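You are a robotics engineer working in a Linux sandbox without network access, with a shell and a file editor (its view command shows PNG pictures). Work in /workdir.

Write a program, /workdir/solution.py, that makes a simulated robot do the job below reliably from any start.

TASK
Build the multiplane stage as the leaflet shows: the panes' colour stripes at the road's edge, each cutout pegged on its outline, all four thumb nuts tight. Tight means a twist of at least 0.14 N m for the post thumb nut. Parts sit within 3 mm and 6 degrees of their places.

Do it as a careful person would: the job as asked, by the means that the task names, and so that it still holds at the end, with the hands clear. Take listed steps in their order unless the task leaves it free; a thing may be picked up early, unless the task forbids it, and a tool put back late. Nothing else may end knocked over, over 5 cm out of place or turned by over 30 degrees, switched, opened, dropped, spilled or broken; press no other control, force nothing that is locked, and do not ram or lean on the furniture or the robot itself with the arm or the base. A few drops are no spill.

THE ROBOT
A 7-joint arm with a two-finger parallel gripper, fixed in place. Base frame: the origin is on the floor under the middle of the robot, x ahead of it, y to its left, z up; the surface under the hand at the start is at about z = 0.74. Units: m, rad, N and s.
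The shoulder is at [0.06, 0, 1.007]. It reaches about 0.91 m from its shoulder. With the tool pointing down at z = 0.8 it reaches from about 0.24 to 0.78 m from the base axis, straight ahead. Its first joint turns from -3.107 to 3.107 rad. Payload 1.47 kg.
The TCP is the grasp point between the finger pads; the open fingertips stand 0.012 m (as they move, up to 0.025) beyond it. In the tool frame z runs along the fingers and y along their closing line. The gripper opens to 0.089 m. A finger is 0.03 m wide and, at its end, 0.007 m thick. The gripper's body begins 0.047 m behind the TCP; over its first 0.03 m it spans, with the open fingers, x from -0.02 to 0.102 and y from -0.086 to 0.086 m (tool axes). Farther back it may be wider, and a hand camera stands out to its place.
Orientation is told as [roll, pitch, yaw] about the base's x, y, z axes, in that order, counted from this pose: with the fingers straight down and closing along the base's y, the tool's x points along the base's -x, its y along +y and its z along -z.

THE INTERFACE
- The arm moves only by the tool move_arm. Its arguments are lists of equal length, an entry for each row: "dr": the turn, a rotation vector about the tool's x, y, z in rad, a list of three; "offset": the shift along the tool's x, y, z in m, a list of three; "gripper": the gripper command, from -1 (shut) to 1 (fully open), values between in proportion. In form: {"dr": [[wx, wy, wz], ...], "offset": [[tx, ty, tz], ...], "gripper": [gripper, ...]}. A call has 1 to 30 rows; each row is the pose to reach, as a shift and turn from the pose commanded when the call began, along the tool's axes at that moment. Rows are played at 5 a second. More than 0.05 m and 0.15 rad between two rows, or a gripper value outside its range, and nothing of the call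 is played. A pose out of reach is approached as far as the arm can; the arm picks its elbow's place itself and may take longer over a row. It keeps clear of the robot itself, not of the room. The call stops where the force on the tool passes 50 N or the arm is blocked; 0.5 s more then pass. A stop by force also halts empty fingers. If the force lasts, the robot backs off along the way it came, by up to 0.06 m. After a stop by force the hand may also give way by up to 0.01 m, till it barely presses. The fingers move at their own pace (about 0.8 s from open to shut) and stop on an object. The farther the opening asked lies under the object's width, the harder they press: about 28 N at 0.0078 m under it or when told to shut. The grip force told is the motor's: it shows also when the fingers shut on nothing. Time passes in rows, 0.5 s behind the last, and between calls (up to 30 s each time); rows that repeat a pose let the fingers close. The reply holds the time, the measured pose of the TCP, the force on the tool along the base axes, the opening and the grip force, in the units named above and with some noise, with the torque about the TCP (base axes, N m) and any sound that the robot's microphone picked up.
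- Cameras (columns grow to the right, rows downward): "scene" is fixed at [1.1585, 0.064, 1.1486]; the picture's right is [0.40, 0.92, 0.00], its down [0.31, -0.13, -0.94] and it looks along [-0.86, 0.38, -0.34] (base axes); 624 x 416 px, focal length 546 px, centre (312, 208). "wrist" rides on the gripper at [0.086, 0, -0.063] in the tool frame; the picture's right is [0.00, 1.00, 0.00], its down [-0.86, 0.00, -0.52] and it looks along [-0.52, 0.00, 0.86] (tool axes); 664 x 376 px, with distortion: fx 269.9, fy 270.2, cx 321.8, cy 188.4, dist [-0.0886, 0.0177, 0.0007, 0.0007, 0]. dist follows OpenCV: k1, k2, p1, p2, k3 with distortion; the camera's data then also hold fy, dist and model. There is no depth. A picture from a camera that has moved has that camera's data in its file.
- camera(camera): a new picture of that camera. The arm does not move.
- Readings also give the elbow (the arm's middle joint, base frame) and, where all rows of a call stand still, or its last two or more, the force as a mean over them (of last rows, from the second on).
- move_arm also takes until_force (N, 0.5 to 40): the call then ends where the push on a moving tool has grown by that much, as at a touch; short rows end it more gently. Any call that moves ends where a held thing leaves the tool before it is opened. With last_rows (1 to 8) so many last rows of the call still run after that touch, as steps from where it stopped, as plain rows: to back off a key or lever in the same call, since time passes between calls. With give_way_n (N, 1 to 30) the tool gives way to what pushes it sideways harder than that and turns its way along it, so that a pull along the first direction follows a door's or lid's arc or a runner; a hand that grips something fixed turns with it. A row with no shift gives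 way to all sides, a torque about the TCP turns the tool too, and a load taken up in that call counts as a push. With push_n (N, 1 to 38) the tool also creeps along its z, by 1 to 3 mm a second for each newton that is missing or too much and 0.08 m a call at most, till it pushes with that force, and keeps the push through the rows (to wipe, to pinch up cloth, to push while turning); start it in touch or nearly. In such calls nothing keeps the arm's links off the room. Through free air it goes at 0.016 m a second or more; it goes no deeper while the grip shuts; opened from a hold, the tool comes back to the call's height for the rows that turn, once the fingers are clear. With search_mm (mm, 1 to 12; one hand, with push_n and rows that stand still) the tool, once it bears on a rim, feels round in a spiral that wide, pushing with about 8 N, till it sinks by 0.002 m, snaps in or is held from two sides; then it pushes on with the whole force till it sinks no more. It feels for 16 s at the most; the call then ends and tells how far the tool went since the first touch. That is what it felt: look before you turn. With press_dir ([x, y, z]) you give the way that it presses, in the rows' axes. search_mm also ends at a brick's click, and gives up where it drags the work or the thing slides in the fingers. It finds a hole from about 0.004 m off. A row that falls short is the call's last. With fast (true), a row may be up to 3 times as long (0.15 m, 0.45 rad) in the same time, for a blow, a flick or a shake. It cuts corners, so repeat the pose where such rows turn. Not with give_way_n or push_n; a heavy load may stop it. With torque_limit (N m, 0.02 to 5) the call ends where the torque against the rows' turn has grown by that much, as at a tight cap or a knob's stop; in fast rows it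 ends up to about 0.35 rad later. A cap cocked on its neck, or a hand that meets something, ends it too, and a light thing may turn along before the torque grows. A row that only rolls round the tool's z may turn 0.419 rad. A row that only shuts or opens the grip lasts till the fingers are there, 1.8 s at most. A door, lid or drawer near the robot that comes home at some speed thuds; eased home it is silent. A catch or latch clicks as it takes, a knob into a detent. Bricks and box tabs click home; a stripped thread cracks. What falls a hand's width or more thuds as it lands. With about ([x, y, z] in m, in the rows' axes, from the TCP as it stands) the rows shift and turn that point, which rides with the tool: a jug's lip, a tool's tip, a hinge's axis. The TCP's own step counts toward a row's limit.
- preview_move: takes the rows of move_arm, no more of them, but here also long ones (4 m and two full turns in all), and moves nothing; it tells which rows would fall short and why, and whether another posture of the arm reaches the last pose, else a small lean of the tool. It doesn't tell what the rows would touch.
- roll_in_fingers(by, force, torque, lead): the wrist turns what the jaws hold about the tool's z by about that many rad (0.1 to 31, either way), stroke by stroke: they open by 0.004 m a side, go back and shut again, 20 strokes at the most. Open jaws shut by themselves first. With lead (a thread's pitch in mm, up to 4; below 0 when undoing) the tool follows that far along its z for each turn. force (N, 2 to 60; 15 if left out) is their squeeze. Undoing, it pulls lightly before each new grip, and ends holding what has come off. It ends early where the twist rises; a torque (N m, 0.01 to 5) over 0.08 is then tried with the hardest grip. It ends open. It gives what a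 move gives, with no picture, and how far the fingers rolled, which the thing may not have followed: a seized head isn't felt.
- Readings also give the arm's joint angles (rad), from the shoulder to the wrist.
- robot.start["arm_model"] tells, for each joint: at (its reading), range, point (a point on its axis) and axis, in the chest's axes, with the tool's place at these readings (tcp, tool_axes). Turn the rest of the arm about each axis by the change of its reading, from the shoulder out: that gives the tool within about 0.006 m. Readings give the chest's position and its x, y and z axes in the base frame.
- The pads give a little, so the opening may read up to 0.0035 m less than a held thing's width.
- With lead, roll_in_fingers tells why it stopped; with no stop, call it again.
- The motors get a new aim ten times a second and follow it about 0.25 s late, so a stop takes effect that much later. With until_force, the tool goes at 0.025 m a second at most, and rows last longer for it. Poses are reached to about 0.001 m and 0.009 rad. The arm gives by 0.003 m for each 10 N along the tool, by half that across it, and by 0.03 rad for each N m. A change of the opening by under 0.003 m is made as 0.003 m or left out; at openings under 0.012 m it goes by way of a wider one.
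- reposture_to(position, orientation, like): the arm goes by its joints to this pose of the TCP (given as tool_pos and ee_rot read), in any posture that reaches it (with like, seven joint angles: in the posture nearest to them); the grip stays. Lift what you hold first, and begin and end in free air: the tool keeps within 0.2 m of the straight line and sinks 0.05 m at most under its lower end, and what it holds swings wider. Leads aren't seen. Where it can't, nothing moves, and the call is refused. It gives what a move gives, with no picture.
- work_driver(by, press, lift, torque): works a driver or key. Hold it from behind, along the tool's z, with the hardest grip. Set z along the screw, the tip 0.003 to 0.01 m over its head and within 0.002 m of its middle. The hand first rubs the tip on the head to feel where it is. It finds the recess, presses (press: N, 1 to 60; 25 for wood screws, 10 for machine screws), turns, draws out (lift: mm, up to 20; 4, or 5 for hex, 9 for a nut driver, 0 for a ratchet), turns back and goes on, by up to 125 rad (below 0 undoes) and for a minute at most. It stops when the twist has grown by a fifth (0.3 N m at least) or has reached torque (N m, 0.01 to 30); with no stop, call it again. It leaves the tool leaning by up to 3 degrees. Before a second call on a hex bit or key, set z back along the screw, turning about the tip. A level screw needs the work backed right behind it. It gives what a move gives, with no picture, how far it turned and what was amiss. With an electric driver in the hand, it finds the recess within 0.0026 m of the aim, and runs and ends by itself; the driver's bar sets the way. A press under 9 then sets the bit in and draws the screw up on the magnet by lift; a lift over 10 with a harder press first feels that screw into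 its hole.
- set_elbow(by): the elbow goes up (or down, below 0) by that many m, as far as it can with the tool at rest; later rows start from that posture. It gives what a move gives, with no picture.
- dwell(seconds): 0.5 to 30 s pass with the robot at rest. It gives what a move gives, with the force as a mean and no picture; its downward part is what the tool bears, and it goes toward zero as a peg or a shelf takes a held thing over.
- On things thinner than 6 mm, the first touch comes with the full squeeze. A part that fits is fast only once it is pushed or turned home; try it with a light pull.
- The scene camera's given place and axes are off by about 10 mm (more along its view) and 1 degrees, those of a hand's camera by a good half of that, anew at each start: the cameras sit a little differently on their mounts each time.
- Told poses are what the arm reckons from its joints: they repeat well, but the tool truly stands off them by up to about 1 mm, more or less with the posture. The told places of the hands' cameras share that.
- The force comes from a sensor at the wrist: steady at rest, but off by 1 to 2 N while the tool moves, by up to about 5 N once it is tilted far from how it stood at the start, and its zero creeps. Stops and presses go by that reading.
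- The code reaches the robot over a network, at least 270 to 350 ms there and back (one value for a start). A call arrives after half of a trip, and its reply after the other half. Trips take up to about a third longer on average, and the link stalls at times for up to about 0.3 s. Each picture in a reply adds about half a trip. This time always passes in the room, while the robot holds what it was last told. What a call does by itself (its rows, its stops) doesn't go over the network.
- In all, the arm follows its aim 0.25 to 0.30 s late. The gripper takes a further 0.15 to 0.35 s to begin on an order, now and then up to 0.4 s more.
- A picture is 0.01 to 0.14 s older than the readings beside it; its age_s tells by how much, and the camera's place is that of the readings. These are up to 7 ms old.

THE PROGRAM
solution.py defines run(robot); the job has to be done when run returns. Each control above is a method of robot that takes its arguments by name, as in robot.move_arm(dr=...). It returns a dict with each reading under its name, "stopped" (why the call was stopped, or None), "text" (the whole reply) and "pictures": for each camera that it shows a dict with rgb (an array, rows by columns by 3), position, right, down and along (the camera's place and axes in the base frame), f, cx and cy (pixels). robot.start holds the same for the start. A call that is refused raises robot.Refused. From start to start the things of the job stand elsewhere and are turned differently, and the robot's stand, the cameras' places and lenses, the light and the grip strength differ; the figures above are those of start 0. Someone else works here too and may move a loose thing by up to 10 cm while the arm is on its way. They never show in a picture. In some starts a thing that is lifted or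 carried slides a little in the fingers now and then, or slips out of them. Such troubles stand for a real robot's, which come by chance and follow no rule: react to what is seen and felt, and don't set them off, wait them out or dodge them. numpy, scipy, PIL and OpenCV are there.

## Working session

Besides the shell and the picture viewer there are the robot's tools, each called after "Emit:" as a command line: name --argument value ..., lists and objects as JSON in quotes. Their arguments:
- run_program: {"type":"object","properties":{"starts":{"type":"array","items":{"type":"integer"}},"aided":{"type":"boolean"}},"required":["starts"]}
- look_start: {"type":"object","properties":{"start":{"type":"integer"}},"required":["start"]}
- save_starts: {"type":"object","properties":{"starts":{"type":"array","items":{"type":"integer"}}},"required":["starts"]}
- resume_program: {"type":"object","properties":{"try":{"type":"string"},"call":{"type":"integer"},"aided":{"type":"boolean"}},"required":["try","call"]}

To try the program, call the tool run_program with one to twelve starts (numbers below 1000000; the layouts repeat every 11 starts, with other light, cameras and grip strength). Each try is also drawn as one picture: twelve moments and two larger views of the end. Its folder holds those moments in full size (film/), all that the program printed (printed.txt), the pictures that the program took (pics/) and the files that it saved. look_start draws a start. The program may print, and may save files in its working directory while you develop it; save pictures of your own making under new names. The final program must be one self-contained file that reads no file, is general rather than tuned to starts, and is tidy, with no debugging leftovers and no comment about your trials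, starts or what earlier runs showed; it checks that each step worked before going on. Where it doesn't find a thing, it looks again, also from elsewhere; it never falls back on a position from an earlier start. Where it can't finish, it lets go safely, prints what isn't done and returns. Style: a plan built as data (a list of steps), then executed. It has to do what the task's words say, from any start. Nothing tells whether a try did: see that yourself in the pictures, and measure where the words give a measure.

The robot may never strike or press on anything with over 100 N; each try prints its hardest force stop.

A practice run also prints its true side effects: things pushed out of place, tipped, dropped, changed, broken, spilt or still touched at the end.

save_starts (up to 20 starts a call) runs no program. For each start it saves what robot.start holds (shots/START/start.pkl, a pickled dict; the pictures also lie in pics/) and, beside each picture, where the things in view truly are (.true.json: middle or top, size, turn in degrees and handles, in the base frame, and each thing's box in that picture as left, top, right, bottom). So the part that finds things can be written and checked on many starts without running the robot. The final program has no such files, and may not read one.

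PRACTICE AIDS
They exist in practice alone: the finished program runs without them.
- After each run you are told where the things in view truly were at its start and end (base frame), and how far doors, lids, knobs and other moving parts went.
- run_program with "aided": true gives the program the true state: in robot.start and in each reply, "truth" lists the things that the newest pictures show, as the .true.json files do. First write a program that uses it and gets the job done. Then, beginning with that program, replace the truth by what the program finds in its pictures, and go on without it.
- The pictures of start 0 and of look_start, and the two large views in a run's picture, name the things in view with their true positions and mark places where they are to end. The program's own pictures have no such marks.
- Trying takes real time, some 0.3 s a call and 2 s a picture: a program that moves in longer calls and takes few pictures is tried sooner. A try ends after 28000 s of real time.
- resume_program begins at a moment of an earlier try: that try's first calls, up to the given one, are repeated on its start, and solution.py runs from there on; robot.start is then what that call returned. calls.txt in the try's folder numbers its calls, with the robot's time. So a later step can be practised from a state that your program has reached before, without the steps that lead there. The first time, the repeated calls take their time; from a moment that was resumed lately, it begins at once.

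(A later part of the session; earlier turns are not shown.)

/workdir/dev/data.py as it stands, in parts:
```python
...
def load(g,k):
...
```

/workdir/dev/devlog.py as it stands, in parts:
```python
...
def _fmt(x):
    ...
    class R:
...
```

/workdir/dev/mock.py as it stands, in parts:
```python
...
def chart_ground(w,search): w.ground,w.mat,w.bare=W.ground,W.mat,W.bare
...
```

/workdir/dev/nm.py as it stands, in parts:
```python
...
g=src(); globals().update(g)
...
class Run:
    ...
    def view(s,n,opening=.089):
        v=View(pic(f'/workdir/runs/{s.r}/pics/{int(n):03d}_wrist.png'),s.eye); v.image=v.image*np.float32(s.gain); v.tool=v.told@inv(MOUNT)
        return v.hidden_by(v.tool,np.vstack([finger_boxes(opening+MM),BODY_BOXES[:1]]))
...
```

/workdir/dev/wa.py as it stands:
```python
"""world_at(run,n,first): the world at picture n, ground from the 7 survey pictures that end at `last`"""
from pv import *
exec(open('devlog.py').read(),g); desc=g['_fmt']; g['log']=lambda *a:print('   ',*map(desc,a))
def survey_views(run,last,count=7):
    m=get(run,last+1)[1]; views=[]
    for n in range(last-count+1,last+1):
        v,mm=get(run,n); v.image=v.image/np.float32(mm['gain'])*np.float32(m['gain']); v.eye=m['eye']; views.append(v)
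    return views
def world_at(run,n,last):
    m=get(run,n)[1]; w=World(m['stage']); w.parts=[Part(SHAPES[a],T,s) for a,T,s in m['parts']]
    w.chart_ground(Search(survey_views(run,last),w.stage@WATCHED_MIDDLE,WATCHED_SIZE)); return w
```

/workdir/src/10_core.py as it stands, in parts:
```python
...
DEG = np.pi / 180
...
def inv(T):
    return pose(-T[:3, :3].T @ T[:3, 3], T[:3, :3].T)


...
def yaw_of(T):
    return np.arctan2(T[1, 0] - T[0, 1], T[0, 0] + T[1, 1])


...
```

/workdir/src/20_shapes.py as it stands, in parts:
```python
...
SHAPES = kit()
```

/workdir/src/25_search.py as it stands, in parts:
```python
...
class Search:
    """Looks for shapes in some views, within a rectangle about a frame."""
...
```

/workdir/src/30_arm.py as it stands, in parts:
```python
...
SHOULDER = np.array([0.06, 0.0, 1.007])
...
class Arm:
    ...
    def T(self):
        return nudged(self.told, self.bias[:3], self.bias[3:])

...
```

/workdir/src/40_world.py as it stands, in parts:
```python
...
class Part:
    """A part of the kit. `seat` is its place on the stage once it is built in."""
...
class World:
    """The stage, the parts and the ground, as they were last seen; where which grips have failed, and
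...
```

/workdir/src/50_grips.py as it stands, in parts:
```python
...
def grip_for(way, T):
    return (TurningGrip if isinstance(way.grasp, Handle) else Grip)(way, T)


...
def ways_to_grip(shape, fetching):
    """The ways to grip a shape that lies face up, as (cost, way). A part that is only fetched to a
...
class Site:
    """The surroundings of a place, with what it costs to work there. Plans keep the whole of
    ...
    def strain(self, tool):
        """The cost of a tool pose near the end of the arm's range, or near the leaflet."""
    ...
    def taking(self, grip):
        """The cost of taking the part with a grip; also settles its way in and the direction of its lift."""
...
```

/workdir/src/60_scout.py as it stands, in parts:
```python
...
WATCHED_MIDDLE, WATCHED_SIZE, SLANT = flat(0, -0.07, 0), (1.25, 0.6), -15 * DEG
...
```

```bash
cd /workdir/dev; export OMP_NUM_THREADS=1; cat t_edge.py | head -40; cat > e5.py <<'EOF'
from nm import *
exec(open('devlog.py').read().split('def log')[0],g); _fmt=g['_fmt']
lay=pickle.load(open('../tmp/lay.pkl','rb'))
def world_of(r,L):
    S,parts=lay[L]; R=Run(r,(*S[:2,3],yaw_of(S)/DEG)); w=World(R.stage); w.parts=[Part(SHAPES[n],T) for n,T,_ in parts]
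    w.chart_ground(Search([R.view(n) for n in R.ns[6:13]],w.stage@WATCHED_MIDDLE,WATCHED_SIZE)); return w
W={}
for d in sorted(glob.glob('/workdir/runs/027_*'))[:11]:
    L=int(d.split('start')[1])%11; w=world_of(os.path.basename(d),L); W[L]=(w.stage,[(p.shape.name,p.T) for p in w.parts],w.ground,w.mat.data,w.bare.data)
pickle.dump(W,open('../tmp/worlds.pkl','wb'))
EOF
python e5.py; cat > wl.py <<'EOF'
from nm import *
exec(open('/workdir/dev/devlog.py').read().split('def log')[0],g); _fmt=g['_fmt']
def world(L):
    S,parts,ground,mat,bare=pickle.load(open('/workdir/tmp/worlds.pkl','rb'))[L]; w=World(S); w.parts=[Part(SHAPES[n],T) for n,T in parts]; w.ground,w.mat,w.bare=ground,cKDTree(mat),cKDTree(bare); return w
def far(w): return [p for p in w.parts if p.shape.kind=='riser' and np.linalg.norm((p.T[:3,3]-SHOULDER)[:2])>.745]
EOF
cat > e6.py <<'EOF'
from wl import *
for L in (10,7,5):
    w=world(L); p=max(far(w),key=lambda p:np.linalg.norm((p.T[:3,3]-SHOULDER)[:2])); w.parts=[q for q in w.parts if q is p or q.shape.kind!='riser']
    site=Site(w,p,p.T); res={}
    for c,way in ways_to_grip(p.shape,True):
        gr=grip_for(way,p.T)
        if site.strain(gr.tool)==np.inf: continue
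        t=c+site.taking(gr); k=(round(way.skew/DEG),round(way.roll/DEG))
        if t<res.get(k,(np.inf,))[0]: res[k]=(t,gr)
    print('L',L,p.shape.name,_fmt(inv(w.stage)@p.T))
    for k,(t,gr) in sorted(res.items(),key=lambda x:x[1][0])[:9]: print('   %.1f'%t,_fmt(gr))
EOF
python e6.py
```

```text
from wa import *
import time
run=sys.argv[1]
L=open(f'/workdir/runs/{run}/log.txt').read().splitlines()
last=int([l for l in L if ' calibrate ' in l][-1].split()[1][1:]); n=int([l for l in L if ' missing ' in l][0].split()[1][1:])
w=world_at(run,n+1,last)
print(run,desc(w.stage))
for p in w.loose:
    if p.shape.kind in('riser','pane') and apply(inv(w.stage),p.T[:3,3])[0]>.340:
        t=time.time(); c,gr=choose_grip(w,p); print('  ',p.shape.name,desc(inv(w.stage)@p.T),'%.1f'%c,desc(gr) if gr else None,'%.0fs'%(time.time()-t))
if len(sys.argv)>2:
    w.parts=[p for p in w.parts if not(p.shape.kind=='riser' and apply(inv(w.stage),p.T[:3,3])[0]>.330)]
    for y in (-200,-150,-100,-50,0):
        p=Part(SHAPES['low riser'],w.stage@flat(.379,y*MM,-.001,0)); w.parts.append(p)
        t=time.time(); c,gr=choose_grip(w,p); print('   edge',y,'%.1f'%c,desc(gr) if gr else None,'%.0fs'%(time.time()-t)); w.parts.remove(p)Traceback (most recent call last):
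  File "/workdir/dev/e6.py", line 10, in <module>
    print('L',L,p.shape.name,_fmt(inv(w.stage)@p.T))
                             ^^^^
NameError: name '_fmt' is not defined. Did you mean: 'fmt'?
```

```bash
cd /workdir; ls; ls src dev tmp | head -150; wc -l src/*
```

```text
dev
pics
runs
shots
solution.py
src
start0
tmp
dev:
ba.py
build.py
cal0.py
cal1.py
cal2.py
cal3.py
cam.py
common.py
data.py
devlog.py
dropdata.py
e2.py
e3.py
e4.py
e5.py
e6.py
e_tmp.py
ed.py
exlib.py
lg.sh
mock.py
nm.py
pv.py
rv.py
s_.py
sheet.py
shp.py
t_a.py
t_bare.py
t_bark.py
t_base.py
t_cant.py
t_col.py
t_col2.py
t_drop.py
t_edge.py
t_edge2.py
t_fing.py
t_hold.py
t_hold2.py
t_hold3.py
t_iso.py
t_lev.py
t_mos.py
t_mount.py
t_mount2.py
t_ng.py
t_nut.py
t_nut9.py
t_pal.py
t_plan.py
t_re.py
t_show.py
t_side.py
t_stat.py
t_sun.py
t_sur.py
t_table.py
t_top.py
t_tree.py
t_turn.py
t_turn2.py
t_turn3.py
t_ud.py
t_zoom.py
tp.py
up.py
wa.py
wl.py
x1.py
x2.py
x3.py
x4.py
x5.py
x6.py
x7.py

src:
00_head.py
10_core.py
20_shapes.py
22_plan.py
25_search.py
27_judge.py
30_arm.py
40_world.py
50_grips.py
60_scout.py
70_build.py

tmp:
a.png
b.png
cal0.png
cal4.pkl
cal4.png
col.pkl
d1.txt
d2.txt
d_a.txt
drop56.pkl
drop57.pkl
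drop58.pkl
drop59.pkl
drop60.pkl
drop61.pkl
drop62.pkl
drop63.pkl
drop64.pkl
drop65.pkl
g22.png
g23.png
g24.png
g25.png
g26.png
g27.png
g28.png
g29.png
g30.png
g31.png
g32.png
lay.pkl
m0_0
m0_1
m0_10
m10_1
m10_20
m10_5
m1_1
m1_11
m1_3
m2_1
m2_12
m3_1
m3_11
m3_13
m4_1
m4_14
m4_5
m5_1
m5_12
m5_15
m6_1
m6_16
m7_1
m7_17
m7_2
m8_1
m8_18
     7 src/00_head.py
   301 src/10_core.py
   271 src/20_shapes.py
    37 src/22_plan.py
   108 src/25_search.py
   138 src/27_judge.py
   263 src/30_arm.py
   166 src/40_world.py
   266 src/50_grips.py
   285 src/60_scout.py
   434 src/70_build.py
  2276 total
```

```bash
cd /workdir; cat src/00_head* src/10_core* src/20_shapes*
```

```text
"""Builds the multiplane stage: risers, panes and cutouts layer by layer, and then the four thumb nuts.

The job is the list PLAN. The hand's camera finds the stage and the parts by fitting their known shapes.
For each step a grip is chosen that suits both the place where the part lies and its seat; the part is
taken, seen in the fingers, lowered by touch, and seen in its seat. After any trouble the table is
looked over anew and the step is tried again."""

import copy
import itertools
import re
from collections import Counter, deque, namedtuple
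from contextlib import suppress
from functools import cache, cached_property

import cv2
import numpy as np
from scipy import ndimage
from scipy.spatial import ConvexHull, cKDTree
from scipy.spatial.transform import Rotation

MM = 0.001
DEG = np.pi / 180
UP = np.array([0.0, 0.0, 1.0])


# ---------------------------------------------------------------- poses (4 x 4)

def pose(xyz=(0, 0, 0), turn=(0, 0, 0)):
    """A pose from a place and a rotation vector or matrix."""
    T = np.eye(4)
    turn = np.asarray(turn, float)
    T[:3, :3] = turn if turn.ndim == 2 else cv2.Rodrigues(turn)[0]
    T[:3, 3] = xyz
    return T


def flat(x, y, z, yaw=0.0):
    return pose((x, y, z), (0, 0, yaw))


def inv(T):
    return pose(-T[:3, :3].T @ T[:3, 3], T[:3, :3].T)


def apply(T, points):
    return np.asarray(points) @ T[:3, :3].T + T[:3, 3]


def rotvec(R):
    return Rotation.from_matrix(R[:3, :3]).as_rotvec()


def nudged(T, shift=(0, 0, 0), turn=(0, 0, 0)):
    """T shifted, and turned about its own origin, along the outer axes."""
    return pose(T[:3, 3] + shift, pose(turn=turn)[:3, :3] @ T[:3, :3])


def raised(T, by):
    return nudged(T, (0, 0, by))


def difference(A, B):
    """The shift and turn that nudge B onto A."""
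    return np.r_[A[:3, 3] - B[:3, 3], rotvec(A[:3, :3] @ B[:3, :3].T)]


def wrap(angle):
    return (angle + np.pi) % (2 * np.pi) - np.pi


def yaw_of(T):
    return np.arctan2(T[1, 0] - T[0, 1], T[0, 0] + T[1, 1])


def tilt_of(T):
    return np.arccos(np.clip(T[2, 2], -1, 1))


def unit(v):
    v = np.asarray(v, float)
    return v / np.maximum(np.linalg.norm(v, axis=-1, keepdims=True), 1e-12)


# ---------------------------------------------------------------- pictures

class View:
    """A picture with its camera. `eye` is the camera's true pose in its told pose."""

    def __init__(self, picture, eye=None):
        self.image = np.asarray(picture["rgb"], np.float32)
        axes = np.array([picture["right"], picture["down"], picture["along"]], float).T
        self.told = pose(picture["position"], Rotation.from_matrix(axes).as_matrix())
        self.eye = np.eye(4) if eye is None else eye
        self.focal = np.array([picture["f"], picture.get("fy", picture["f"])], float)
        self.centre = np.array([picture["cx"], picture["cy"]], float) - 0.5
        self.lens = np.array(picture.get("dist", np.zeros(5)), float)
        self.clear_to = np.full(self.image.shape[:2], np.inf, np.float32)

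    @property
    def pose(self):
        return self.told @ self.eye

    @property
    def place(self):
        return self.pose[:3, 3]

    def project(self, points):
        """Pixels of points in the base frame; far off the picture for those behind it."""
        q = apply(inv(self.pose), points)
        depth = np.maximum(q[..., 2], 1e-4)
        x, y = np.clip(q[..., 0] / depth, -3, 3), np.clip(q[..., 1] / depth, -3, 3)
        k1, k2, p1, p2, k3 = self.lens
        r2 = x * x + y * y
        scale = 1 + r2 * (k1 + r2 * (k2 + r2 * k3))
        bent = np.stack([x * scale + 2 * p1 * x * y + p2 * (r2 + 2 * x * x),
                         y * scale + p1 * (r2 + 2 * y * y) + 2 * p2 * x * y], -1)
        return np.where((r2 < 4)[..., None], bent * self.focal + self.centre, -999.0)

    def rays(self, pixels):
        pixels = np.asarray(pixels, float)
        K = np.array([[self.focal[0], 0, self.centre[0]], [0, self.focal[1], self.centre[1]], [0, 0, 1]])
        xy = cv2.undistortPointsIter(pixels.reshape(-1, 1, 2), K, self.lens, None, None, (3, 20, 1e-6))
        rays = np.c_[xy.reshape(-1, 2), np.ones(len(xy))] @ self.pose[:3, :3].T
        return unit(rays).reshape(pixels.shape[:-1] + (3,))

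    def on_level(self, pixels, z):
        rays = self.rays(pixels)
        return self.place + rays * ((z - self.place[2]) / np.minimum(rays[..., 2], -1e-3))[..., None]

    @cached_property
    def ray_grid(self):
        rows, columns = self.clear_to.shape
        return self.rays(np.stack(np.meshgrid(np.arange(0.5, columns, 2), np.arange(0.5, rows, 2)), -1))

    def hidden_by(self, T, boxes):
        """A copy that doesn't see behind the boxes, which are given by their low and high corners in T."""
        inverse = 1 / (self.ray_grid @ T[:3, :3] + 1e-9).astype(np.float32).transpose(2, 0, 1)
        nearest = np.full(inverse.shape[1:], np.inf, np.float32)
        for corners in (boxes - apply(inv(T), self.place)).astype(np.float32):
            a, b = corners[:, :, None, None] * inverse
            enter, leave = np.minimum(a, b).max(0), np.maximum(a, b).min(0)
            nearest = np.where((enter < leave) & (enter > 0), np.minimum(nearest, enter), nearest)
        view = copy.copy(self)
        view.clear_to = np.minimum(self.clear_to, cv2.resize(nearest, self.clear_to.shape[::-1], interpolation=cv2.INTER_NEAREST))
        return view

    def shows(self, points, pixels=None, margin=3):
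        pixels = self.project(points) if pixels is None else pixels
        rows, columns = self.clear_to.shape
        u, v = np.rint(pixels[..., 0]).astype(int), np.rint(pixels[..., 1]).astype(int)
        inside = (u >= margin) & (u < columns - margin) & (v >= margin) & (v < rows - margin)
        distance = np.linalg.norm(points - self.place, axis=-1)
        return inside & (distance < self.clear_to[np.clip(v, 0, rows - 1), np.clip(u, 0, columns - 1)] + 2 * MM)

    def sample(self, pixels, image=None, how=cv2.INTER_LINEAR):
        pixels = pixels.astype(np.float32)
        return cv2.remap(self.image if image is None else image, pixels[..., 0], pixels[..., 1],
                         how, borderMode=cv2.BORDER_REPLICATE)


# ---------------------------------------------------------------- edge models and their fit

STEP, CONTOUR, BRIGHT_LINE, DARK_INSIDE, BRIGHT_INSIDE = range(5)


def circle(x, y, radius, start=0.0, end=360.0, count=32):
    angles = np.linspace(start, end, count, endpoint=end - start < 360) * DEG
    return np.c_[x + radius * np.cos(angles), y + radius * np.sin(angles)]


def rectangle(x, y, length, width):
    return np.array([(-1, -1), (1, -1), (1, 1), (-1, 1)]) * (length / 2, width / 2) + (x, y)


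def walk(corners, spacing, closed=True):
    """Evenly spaced points along a polygon, and its direction at each."""
    corners = np.asarray(corners, float)
    corners = np.vstack([corners, corners[:1]]) if closed else corners
    sides = np.diff(corners, axis=0)
    ends = np.r_[0, np.cumsum(np.linalg.norm(sides, axis=1))]
    count = max(2, round(ends[-1] / spacing))
    s = (np.arange(count) + 0.5) * ends[-1] / count
    index = np.searchsorted(ends, s) - 1
    along = unit(sides)[index]
    return corners[index] + along * (s - ends[index])[:, None], along


class Edges:
    """Points on a thing's edges. Polygons are given anticlockwise, in mm."""

    def __init__(self):
        self.point, self.along = np.zeros((0, 3)), np.zeros((0, 3))
        self.faces, self.kind, self.weight = np.zeros((0, 2, 3)), np.zeros(0, int), np.zeros(0)

    def add(self, point, along, face_a, face_b, kind, weight):
        count = len(point)
        faces = np.stack([np.broadcast_to(f, (count, 3)) for f in (face_a, face_b)], 1)
        self.point = np.vstack([self.point, point * MM])
        self.along = np.vstack([self.along, np.broadcast_to(along, (count, 3))])
        self.faces = np.vstack([self.faces, faces])
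        self.kind = np.r_[self.kind, np.full(count, kind)]
        self.weight = np.r_[self.weight, np.full(count, weight)]
        return self

    def marking(self, corners, z, kind=STEP, closed=True, spacing=2.0, weight=1.0, face=UP):
        """Something printed on, or cut into, a level face."""
        xy, along = walk(corners, spacing, closed)
        return self.add(np.c_[xy, np.full(len(xy), z)], np.c_[along, np.zeros(len(xy))], face, face, kind, weight)

    def uprights(self, xy, heights, face_a, face_b, kind, weight):
        """The corners of a prism or, as CONTOUR, the lines along which a round one may stand out."""
        for z in heights:
            self.add(np.c_[xy, np.full(len(xy), z)], UP, face_a, face_b, kind, weight)
        return self

    def prism(self, corners, foot, top, spacing=2.0, foot_weight=0.3):
        xy, along = walk(corners, spacing)
        along = np.c_[along, np.zeros(len(xy))]
        outward = np.cross(along, UP)
        self.add(np.c_[xy, np.full(len(xy), top)], along, UP, outward, STEP, 1.0)
        return self.add(np.c_[xy, np.full(len(xy), foot)], along, -UP, outward, STEP, foot_weight)

    def seen(self, T, view):
        """Which points a view shows, their pixels, and the picture's direction across the edge."""
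        points = apply(T, self.point)
        sight = unit(apply(inv(T), view.place) - self.point)
        pixels = view.project(points)
        facing = np.einsum("nij,nj->ni", self.faces, sight).max(1)
        facing = np.where(self.kind == CONTOUR, np.abs(facing) < 0.2, facing > 0.25)
        index = np.flatnonzero(facing & (np.abs((self.along * sight).sum(1)) < 0.87) & view.shows(points, pixels))
        ahead = view.project(points[index] + 0.3 * MM * self.along[index] @ T[:3, :3].T)
        along = unit(ahead - pixels[index])
        return index, pixels[index], np.c_[-along[:, 1], along[:, 0]]


def feel_edges(view, pixels, outward, kind, reach):
    """For each point, the shift in pixels to its likeliest edge, and that edge's contrast."""
    steps = np.arange(-2 * reach - 5, 2 * reach + 6) * 0.5
    along = outward[:, ::-1] * (1, -1)
    line = pixels[:, None] + steps[None, :, None] * outward[:, None]
    profile = sum(view.sample(line + side * along[:, None], how=cv2.INTER_CUBIC) for side in (-1, 0, 1)) / 3
    profile = ndimage.gaussian_filter1d(profile, 0.8, axis=1)
    slope = profile[:, 4:-2] - profile[:, 2:-4]
    ridge = profile[:, 3:-3] - np.maximum(profile[:, 6:], profile[:, :-6])
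    bump = profile[:, 3:-3] - (profile[:, 6:] + profile[:, :-6]) / 2
    kind = kind[:, None]
    response = np.select(
        [kind == BRIGHT_LINE, kind == DARK_INSIDE, kind == BRIGHT_INSIDE],
        [bump.mean(2) * (ridge.mean(2) > -0.3 * bump.mean(2)), slope.mean(2), -slope.mean(2)],
        np.sqrt((slope ** 2).mean(2)))
    response = np.maximum(response, 0)
    steps = steps[4:-4]
    left, middle, right = response[:, :-2], response[:, 1:-1], response[:, 2:]
    merit = np.sqrt(middle) * (middle >= left) * (middle > right) * np.exp(-0.7 * (steps / reach) ** 2)
    rows, best = np.arange(len(merit)), merit.argmax(1)
    a, b, c = left[rows, best], middle[rows, best], right[rows, best]
    shift = steps[best] + 0.25 * np.clip((a - c) / np.minimum(a - 2 * b + c, -1e-6), -1, 1)
    return shift, b * (merit[rows, best] > 0)


class Fit:
    """A fitted pose: `score` is the share of the edges in view that lie on edges of the pictures."""

    def __init__(self, T, score, count):
        self.T, self.score, self.count = T, score, count


def fit_edges(edges, T, views, sigma, reaches=(6, 4, 3, 2, 2), prior=None, axes=np.eye(3), eye_sigma=None):
    """Moves the pose T till the edges lie on those of the views. `sigma` tells how far, along and
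    about the axes, it may well be from the prior. Each of several views may be a little off its
    told place. With eye_sigma the camera's mount is fitted too."""
    prior, count = T if prior is None else prior, len(views)
    slack = np.zeros((count, 3))
    stiffness = np.diag(1 / np.r_[sigma, eye_sigma or [1e-6] * 6, [0.5 * MM if count > 1 else 1e-6] * (3 * count)] ** 2)
    stiffness[:6, :6] = np.kron(np.eye(2), axes) @ stiffness[:6, :6] @ np.kron(np.eye(2), axes.T)
    for reach in reaches:
        rows, shifts, trusts, weights = [], [], [], []
        for k, view in enumerate(views):
            seeming = nudged(T, slack[k])
            index, pixels, outward = edges.seen(seeming, view)
            if len(index) < 3:
                continue
            shift, contrast = feel_edges(view, pixels, outward, edges.kind[index], reach)
            points = apply(seeming, edges.point[index])
            push = ((view.project(points[:, None] + 1e-5 * np.eye(3)) - pixels[:, None]) @ outward[..., None])[..., 0] / 1e-5
            row = np.zeros((len(index), len(stiffness)))
            row[:, :3] = row[:, 12 + 3 * k:15 + 3 * k] = push
            row[:, 3:6] = np.cross(points - seeming[:3, 3], push)
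            if eye_sigma:
                row[:, 6:12] = -np.c_[push, np.cross(points - view.place, push)] @ np.kron(np.eye(2), view.pose[:3, :3])
            rows.append(row)
            shifts.append(shift)
            trusts.append(contrast ** 2 / (contrast ** 2 + 5.0 ** 2))
            weights.append(edges.weight[index])
        if not rows:
            return Fit(T, 0.0, 0)
        J, shift, trust, weight = (np.concatenate(a) for a in (rows, shifts, trusts, weights))
        offset = np.r_[difference(T, prior), difference(views[0].eye, np.eye(4)) * bool(eye_sigma), slack.ravel()]
        step = np.zeros(len(offset))
        for width in np.array([1.0, 0.6, 0.4, 0.3]) * reach:
            w = weight * trust / (1 + ((shift - J @ step) / width) ** 2) ** 2 / reach ** 2
            information = J.T @ (J * w[:, None]) + stiffness
            step = np.linalg.solve(information, J.T @ (w * shift) - stiffness @ offset)
        T, slack = nudged(T, step[:3], step[3:6]), slack + step[12:].reshape(-1, 3)
        if eye_sigma:
            views[0].eye[:] = views[0].eye @ pose(step[6:9], step[9:12])
    agreement = trust * np.exp(-0.5 * ((shift - J @ step) / 0.6) ** 2)
    return Fit(T, weight @ agreement / weight.sum(), weight.sum())


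# ---------------------------------------------------------------- the kit (mm)
# A part's frame lies in the middle of its upper face; the stage's y points from the road to the sky.

TABLE_Z = 0.740
MAT_THICKNESS, PLATE_THICKNESS, PANE_THICKNESS = 9.0, 10.0, 3.0
MAT_Z = TABLE_Z + MAT_THICKNESS * MM
POST_X, POST_Y, POST_HEIGHT = 74.0, 48.0, 88.0
CUTOUT_THICKNESS, PEG_LENGTH = 8.0, 6.0
GRIP_X, GRIP_WIDTH, GRIP_LENGTH, GRIP_HEIGHT = 97.0, 12.0, 34.0, 13.0
NUT_RADIUS, NUT_HEIGHT, BOSS_RADIUS = 10.15, 13.0, 6.4


def inside(corners, spacing, margin=0.0):
    """A grid of points within a polygon, at least `margin` from its rim."""
    corners = np.asarray(corners, np.float32)
    axes = [np.arange(-(size // spacing) / 2, (size // spacing) / 2 + 0.1) * spacing + middle for size, middle
            in zip(np.ptp(corners, axis=0) - 2 * margin, (corners.min(0) + corners.max(0)) / 2)]
< truncated 52 characters >n axes[1]
                     if cv2.pointPolygonTest(corners, (float(x), float(y)), True) >= margin - 1e-3])


def scattered(corners, count):
    """So many points, spread over a polygon and clear of its rim."""
    area = cv2.contourArea(np.asarray(corners, np.float32))
    points = inside(corners, np.sqrt(area / count) / 3, margin=min(2.5, np.ptp(corners, axis=0).min() / 2.2))
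    chosen = [points[0]]
    while len(chosen) < count:
        chosen.append(points[np.linalg.norm(points[:, None] - chosen, axis=2).min(1).argmax()])
    return np.array(chosen)


def at_height(xy, z):
    return np.c_[xy, np.full(len(xy), z)] * MM


def shell(corners, foot, top, spacing=4.0):
    """Points over the surface of a prism."""
    rim = walk(corners, spacing)[0]
    levels = np.linspace(foot, top, int((top - foot) // (2 * spacing)) + 2)
    return np.vstack([at_height(inside(corners, spacing), z) for z in ([top, foot] if top - foot > 5 else [top])]
                     + [at_height(rim, z) for z in levels])


def patch(colour, corners, z, count, face=UP):
    """Spots of a colour on a level face, as (colour, point, normal)."""
    return [(colour, point, face) for point in at_height(scattered(corners, count), z)]


def coat(colour, corners, foot, top, spacing):
    """Spots of a colour on the sides and the underside of a prism."""
    xy, along = walk(corners, spacing)
    outward = np.cross(np.c_[along, np.zeros(len(xy))], UP)
    return list(zip(itertools.repeat(colour), at_height(xy, (foot + top) / 2), outward)) + patch(colour, corners, foot, 14, -UP)


def slanted(tilts, azimuths=range(0, 360, 30)):
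    """The directions of a part that point down when it is tilted so far towards these of its sides."""
    return [np.array([np.sin(t * DEG) * np.cos(a * DEG), np.sin(t * DEG) * np.sin(a * DEG), -np.cos(t * DEG)])
            for t in tilts for a in azimuths]


def priced(cost, downs):
    return [(cost, down) for down in downs]


def turned_over(thickness):
    return pose((0, 0, -thickness * MM), (0, np.pi, 0))


# A mark stands out from the points beside it, or else from all round it, for eyes within a cone about its normal.
Mark = namedtuple("Mark", "point normal cone beside", defaults=[None])
Handle = namedtuple("Handle", "point axis width cost")


class Grasp:
    """Fingers closing along `angle` on a width, about a point, with the tips `depth` under the top."""

    def __init__(self, x, y, z, angle, width, depth, cost=0.0):
        self.point, self.angle = np.array([x, y, z]) * MM, angle * DEG
        self.width, self.depth, self.cost = width * MM, depth * MM, cost

    def handle(self, z):
        return Handle(self.point + z * MM * UP, np.array([np.cos(self.angle), np.sin(self.angle), 0]), self.width, self.cost / 3)


class Shape:
    """A kind of part: its edges, its body, its coloured spots, and its grasps from above. `folds`
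    tells at how many yaws it looks the same, and `boxes` hold what can't be seen through.

    For a part that has fallen: it may lie with any of `downs` pointing down, of which `face_up`
    leave its face on top. Its `marks` tell a pose from its look-alike `twins`. Held by one of its
    `handles`, it can be turned and let go with one of the `rests` down, each at a cost."""

    def __init__(self, name, kind, height, edges, body, spots, grasps, folds=1):
        self.name, self.kind, self.height = name, kind, height * MM
        self.edges, self.body, self.grasps, self.folds = edges, body, grasps, folds
        self.spot_colours, self.spots, self.spot_normals = map(np.array, zip(*spots))
        self.radius = np.linalg.norm(body[:, :2], axis=1).max()
        self.hides_pegs = kind == "cutout" and folds > 1
        self.bounds = self.boxes = np.array([[body.min(0), body.max(0)]])
        self.hull = body[ConvexHull(body).vertices]
        self.face_up = self.downs = [-UP]
        self.marks, self.twins, self.handles, self.rests = [], [], [], []

    def middle(self, T):
        return apply(T, self.bounds[0].mean(0))

    def holds_within(self, points, depth):
        """Which of the points, in the shape's frame, lie so deep inside its outline."""
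        sides = ConvexHull(self.hull[:, :2]).equations
        between_faces = np.abs(points[:, 2] + self.height / 2) < self.height / 2 - depth
        return between_faces & ((points[:, :2] @ sides[:, :2].T + sides[:, 2]).max(1) < -depth)

    def upper_spots(self, T):
        """The places and colours of the spots that look up at this pose."""
        upper = self.spot_normals @ T[2, :3] > 0.5
        return apply(T, self.spots[upper]), self.spot_colours[upper]

    def lying(self, down):
        """The pose in which the shape rests on the plane z = 0 with this of its directions down."""
        T = pose(turn=unit(np.cross(down, -UP) + (0, 1e-9, 0)) * np.arccos(np.clip(-down[2], -1, 1)))
        return raised(T, -apply(T, self.hull)[:, 2].min())


def base_shape():
    x = np.linspace(-63, 63, 43)
    edges = Edges().marking(np.c_[x, -13.85 + 4.1 * np.sin((x + 15.1) * 2 * np.pi / 101.4)], 0, closed=False)
    edges.marking([(-63, -25.4), (63, -25.4)], 0, closed=False, spacing=3)
    edges.marking([(65.1, -23), (65.1, 58.2), (-65.1, 58.2), (-65.1, -23)], 0, closed=False, spacing=3)
    for middle in np.arange(-2, 3) * 26.1 - 0.55:
        edges.marking([(middle - 6, -47.3), (middle + 6, -47.3)], 0, BRIGHT_LINE, closed=False)
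        for side in (-1, 1):
            end = middle + side * 7.3
            edges.marking([(end, -47.3 - side * 0.3), (end, -47.3 + side * 0.3)], 0, BRIGHT_INSIDE, closed=False)
    plate = rectangle(0, 0, 169.6, 119.6)
    edges.marking(plate, 0, spacing=4, weight=0.4)
    posts = [shell(circle(sx * POST_X, sy * POST_Y, 3, count=8), 0, POST_HEIGHT, 3) for sx in (-1, 1) for sy in (-1, 1)]
    spots = (patch("sky", rectangle(0, 28, 124, 54), 0, 16) + patch("hill", rectangle(0, -21, 124, 6), 0, 6)
             + patch("road", rectangle(0, -36, 124, 14), 0, 6) + patch("mat", rectangle(0, -74, 170, 12), 0, 6))
    return Shape("base", "base", PLATE_THICKNESS, edges, np.vstack(posts + [shell(plate, -PLATE_THICKNESS, 0)]), spots, [])


def riser_shape(name, colour, height):
    bar, holes = rectangle(0, 0, 18, 118), [(0, -POST_Y), (0, POST_Y)]
    edges, signs = Edges().prism(bar, -height, 0, spacing=3), np.c_[np.sign(bar), np.zeros(4)]
    edges.uprights(bar, np.arange(-height + 1.5, 0, 3), signs * (1, 0, 0), signs * (0, 1, 0), STEP, 0.5)
    spots = patch(colour, rectangle(0, 0, 16, 84), 0, 14) + coat(colour, bar, -height, 0, 6)
    for hole in holes:
        edges.marking(circle(*hole, 3.8), 0, DARK_INSIDE, spacing=1.2)
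        edges.marking(circle(*hole, 3.8)[::-1], -height, DARK_INSIDE, spacing=1.2, face=-UP)
        spots += patch("hole", circle(*hole, 3), 0, 2)
    grasps = [Grasp(0, y, 0, 0, 18, 13, abs(y) / 15) for y in (0, -12, 12, -24, 24, -36, 36, -48, 48)]
    shape = Shape(name, "riser", height, edges, shell(bar, -height, 0), spots, grasps, folds=2)
    shape.downs = [-UP] + slanted([90], [0, 90]) + slanted([25], [0, 90]) + slanted([65], [0])
    shape.marks = [Mark(point, face, 0.45) for z, face in ((-0.5, UP), (0.5 - height, -UP)) for point in at_height(holes, z)]
    middle = flat(0, 0, -height / 2 * MM)
    shape.twins = [middle @ pose(turn=(0, turn * DEG, 0)) @ inv(middle) for turn in (90, -90)]
    shape.handles = [Handle(np.array([0, y, -height / 2]) * MM, axis, width * MM, 0.0) for y in (0, -20, 20, -36, 36, -48, 48)
                     for axis, width in ((np.array([1.0, 0, 0]), 18), (UP, height))]
    shape.rests = priced(0, [UP, -UP]) + priced(5, slanted([90], [90, 270]))
    return shape


def cutout_shape(name, colour, outline, pegs, grasps, sides, face=None, prints=(), folds=1):
    """`sides` are the directions of the sides on which it can stand, `face` holds its spots if it isn't all of its colour."""
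    outline, pegs, height = np.asarray(outline, float), np.asarray(pegs, float), CUTOUT_THICKNESS + PEG_LENGTH
    edges = Edges().prism(outline, -CUTOUT_THICKNESS, 0, spacing=1.5, foot_weight=0.7)
    for corners, closed in prints:
        edges.marking(corners, 0, closed=closed, spacing=1.5)
    body = np.vstack([shell(outline, -CUTOUT_THICKNESS, 0, 3), at_height(pegs, -height), at_height(pegs, 3 - height)])
    spots = (face or patch(colour, outline, 0, 20)) + coat(colour, outline, -CUTOUT_THICKNESS, 0, 3)
    shape = Shape(name, "cutout", height, edges, body, spots,
                  [Grasp(x, y, 0, angle, width, 6, cost) for x, y, angle, width, cost in grasps], folds)
    shape.outline, shape.pegs = outline, pegs
    tipped = [slanted([np.arctan2(PEG_LENGTH, (side * (outline[:, 1] - pegs[0, 1])).max()) / DEG], [90 * side])[0] for side in (-1, 1)]
    shape.face_up = [-UP] + tipped
    shape.downs = shape.face_up + [UP] + slanted([90], sides) + slanted([50, 130], [0] if folds > 1 else range(0, 360, 90))
    shape.marks = ([Mark(point, -UP, 0.0) for point in at_height(pegs, PEG_LENGTH / 2 - height)]
                   + [Mark(np.r_[np.mean(corners, axis=0), 0] * MM, UP, 0.6) for corners, closed in prints if closed])
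    shape.twins = [turned_over(CUTOUT_THICKNESS)]
    shape.handles = [grasp.handle(-5.3) for grasp in shape.grasps]
    if shape.hides_pegs:
        shape.twins = [T @ flat(0, 0, 0, yaw * DEG) for T in shape.twins + [np.eye(4)] for yaw in range(0, 180, 15)]
        sides = range(0, 360, 15)
    else:
        rim, along = walk(outline, 12)
        shape.handles += [Handle(point, UP, CUTOUT_THICKNESS * MM, 1.0)
                          for point in at_height(rim + 4 * along[:, ::-1] * (-1, 1), -CUTOUT_THICKNESS / 2)]
    shape.rests = (priced(0, tipped) + priced(0.3, [-UP]) + priced(0.5, slanted([20])) + priced(1.2, slanted([40]))
                   + priced(2, slanted([55])) + priced(3, slanted([65]))
                   + sum((priced(cost, slanted([tilt], sides)) for cost, tilt in ((5, 78), (6, 90), (6.6, 98))), []))
    return shape


def pane_shape(name, colour, outlines):
    edges, body, spots = Edges(), [shell(rectangle(0, 0, 208, 120), -PANE_THICKNESS, 0)], []
    for side in (-1, 1):
        grip = rectangle(side * GRIP_X, 0, GRIP_WIDTH, GRIP_LENGTH)
        edges.prism(grip, 0, GRIP_HEIGHT, spacing=2.5, foot_weight=0.5)
        body.append(shell(grip, 0, GRIP_HEIGHT))
        spots += patch(colour, grip, GRIP_HEIGHT, 8)
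    stripe = rectangle(0, -56, 52, 3.6)
    edges.marking(stripe, 0, spacing=2.5)
    for shape, place in outlines:
        edges.marking(shape.outline + place, 0, BRIGHT_LINE, spacing=2.5)
    grasps = [Grasp(side * GRIP_X, 0, GRIP_HEIGHT, 0, GRIP_WIDTH, 11.5) for side in (-1, 1)]
    shape = Shape(name, "pane", PANE_THICKNESS, edges, np.vstack(body), spots + patch(colour, stripe, 0, 5), grasps)
    shape.boxes = np.array([[grip.min(0), grip.max(0)] for grip in body[1:]])
    return shape


def nut_shape():
    """A knurled wheel with a boss under it."""
    rim, boss, outward = circle(0, 0, NUT_RADIUS), circle(0, 0, BOSS_RADIUS, count=18), np.c_[circle(0, 0, 1, count=18), np.zeros(18)]
    edges = Edges().prism(circle(0, 0, 9.9), -10.4, -0.2, spacing=2, foot_weight=0.4)
    edges.marking(circle(0, 0, 3.1), 0, DARK_INSIDE, spacing=0.8)
    edges.marking(circle(0, 0, 3.1)[::-1], -NUT_HEIGHT, DARK_INSIDE, spacing=0.8, face=-UP)
    edges.uprights(9.9 * outward[:, :2], (-2, -5, -8), outward, outward, CONTOUR, 0.8)
    edges.add(np.c_[boss, np.full(18, -NUT_HEIGHT)], np.cross(UP, outward), *[unit(outward - 0.7 * UP)] * 2, STEP, 0.8)
    spots = patch("brass", rim, 0, 12) + patch("hole", circle(0, 0, 2), 0, 2) + coat("brass", rim, -10, 0, 2)
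    grasps = [Grasp(0, 0, 0, angle, 2 * NUT_RADIUS, 7) for angle in range(0, 180, 15)]
    body = np.vstack([shell(rim, -10, 0, 3), shell(boss, -NUT_HEIGHT, -10, 3)])
    shape = Shape("thumb nut", "nut", NUT_HEIGHT, edges, body, spots, grasps, folds=0)
    shape.downs = [-UP] + slanted([90], [90])
    shape.marks = [Mark((BOSS_RADIUS * out - 11.5 * UP) * MM, unit(out - UP), 0.9,
                        np.array([2.2 * out + 1.5 * UP, -1.8 * out - 1.5 * UP]) * MM) for out in outward]
    shape.twins = [turned_over(10), turned_over(NUT_HEIGHT)]
    shape.handles = [grasp.handle(-5) for grasp in grasps]
    shape.rests = priced(0, [-UP]) + sum((priced(cost, slanted([tilt], range(0, 360, 15)))
                                          for cost, tilt in ((1, 12), (2.5, 24), (6, 90), (6.2, 98), (6.8, 106))), [])
    return shape


def kit():
    disc, crown = circle(0, 0, 16), circle(0, 7, 17)
    tree = np.vstack([circle(0, 7, 17, -76.4, 256.4), [(-4, -24), (4, -24)]])
    cloud = np.vstack([circle(14, -3.5, 10, -90, 105, 14), circle(0, 0.9, 12.6, 34, 146, 10),
                       circle(-14, -3.5, 10, 75, 270, 14)])
    house = [(-18, -23), (18, -23), (18, 5.7), (0, 23), (-18, 5.7)]
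    house_prints = [(rectangle(side * 10.1, -2.3, 7.5, 7.7), True) for side in (-1, 1)] + [
        ([(3.8, -22), (3.8, -9.6), (-3.8, -9.6), (-3.8, -22)], False), ([(-16, 5.7), (16, 5.7)], False)]
    ramp = [(-23, -14), (23, -14), (23, 14), (13.1, 14), (-23, -8.9)]
    cat = [(-16.6, -24), (15.4, -24), (17.5, 4.5), (1.5, 24), (-17.5, 24)]
    shapes = [
        base_shape(), nut_shape(),
        riser_shape("tall riser", "wood", 30), riser_shape("medium riser", "brown", 24),
        riser_shape("low riser", "black", 18),
        cutout_shape("sun", "yellow", disc, [(-8, 0), (8, 0)], [(0, 0, angle, 32, 0) for angle in range(0, 180, 15)], [90], folds=2),
        cutout_shape("cloud", "white", cloud, [(-11, -3.5), (11, -3.5)], [(0, 0, 90, 27, 0), (0, -3.5, 0, 48, 2.5)], [-90, 62, 118]),
        cutout_shape("tree", "green", tree, [(-9, 7), (9, 7)],
                     [(0, 7, angle, 34, abs(angle) / 40) for angle in (0, -15, 15, -28, 28)] + [(0, 0, 90, 48, 1)],
                     [-26, -90, -154, 90], patch("green", crown, 0, 15) + patch("brown", rectangle(0, -17, 8, 14), 0, 5),
                     [(circle(0, 7, 17, 259, 281, 3), False)]),
        cutout_shape("house", "red", house, [(-10, -6.5), (10, -6.5)], [(0, -6.5, 0, 36, 0), (0, 0, 90, 46, 1)],
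                     [-90, 0, 46, 134, 180], patch("red", rectangle(0, -8.6, 36, 28.7), 0, 20), house_prints),
        cutout_shape("ramp", "orange", ramp, [(-11.7, -7), (11.7, -7)], [(15, 0, 90, 28, 0), (0, -11, 0, 46, 0.5)], [-90, 0, 122]),
        cutout_shape("cat", "cream", cat, [(-9.5, -10.5), (9, -10.5)], [(-3, 0, 90, 48, 0), (0.2, -3, 1, 34.6, 0.3)],
                     [-90, -4, 39, 90, 181])]
    shapes = {shape.name: shape for shape in shapes}
    for colour, outlines in OUTLINES.items():
        name = f"{colour} pane"
        shapes[name] = pane_shape(name, colour, [(shapes[cutout], place) for cutout, place in outlines.items()])
    return shapes


OUTLINES = {"blue": {"sun": (36.0, 32.4), "cloud": (-29.7, 31.0)},
            "green": {"tree": (40.0, -0.4), "house": (-38.0, 3.7)},
            "purple": {"ramp": (31.0, -35.2), "cat": (-15.3, -18.2)}}
SHAPES = kit()
```

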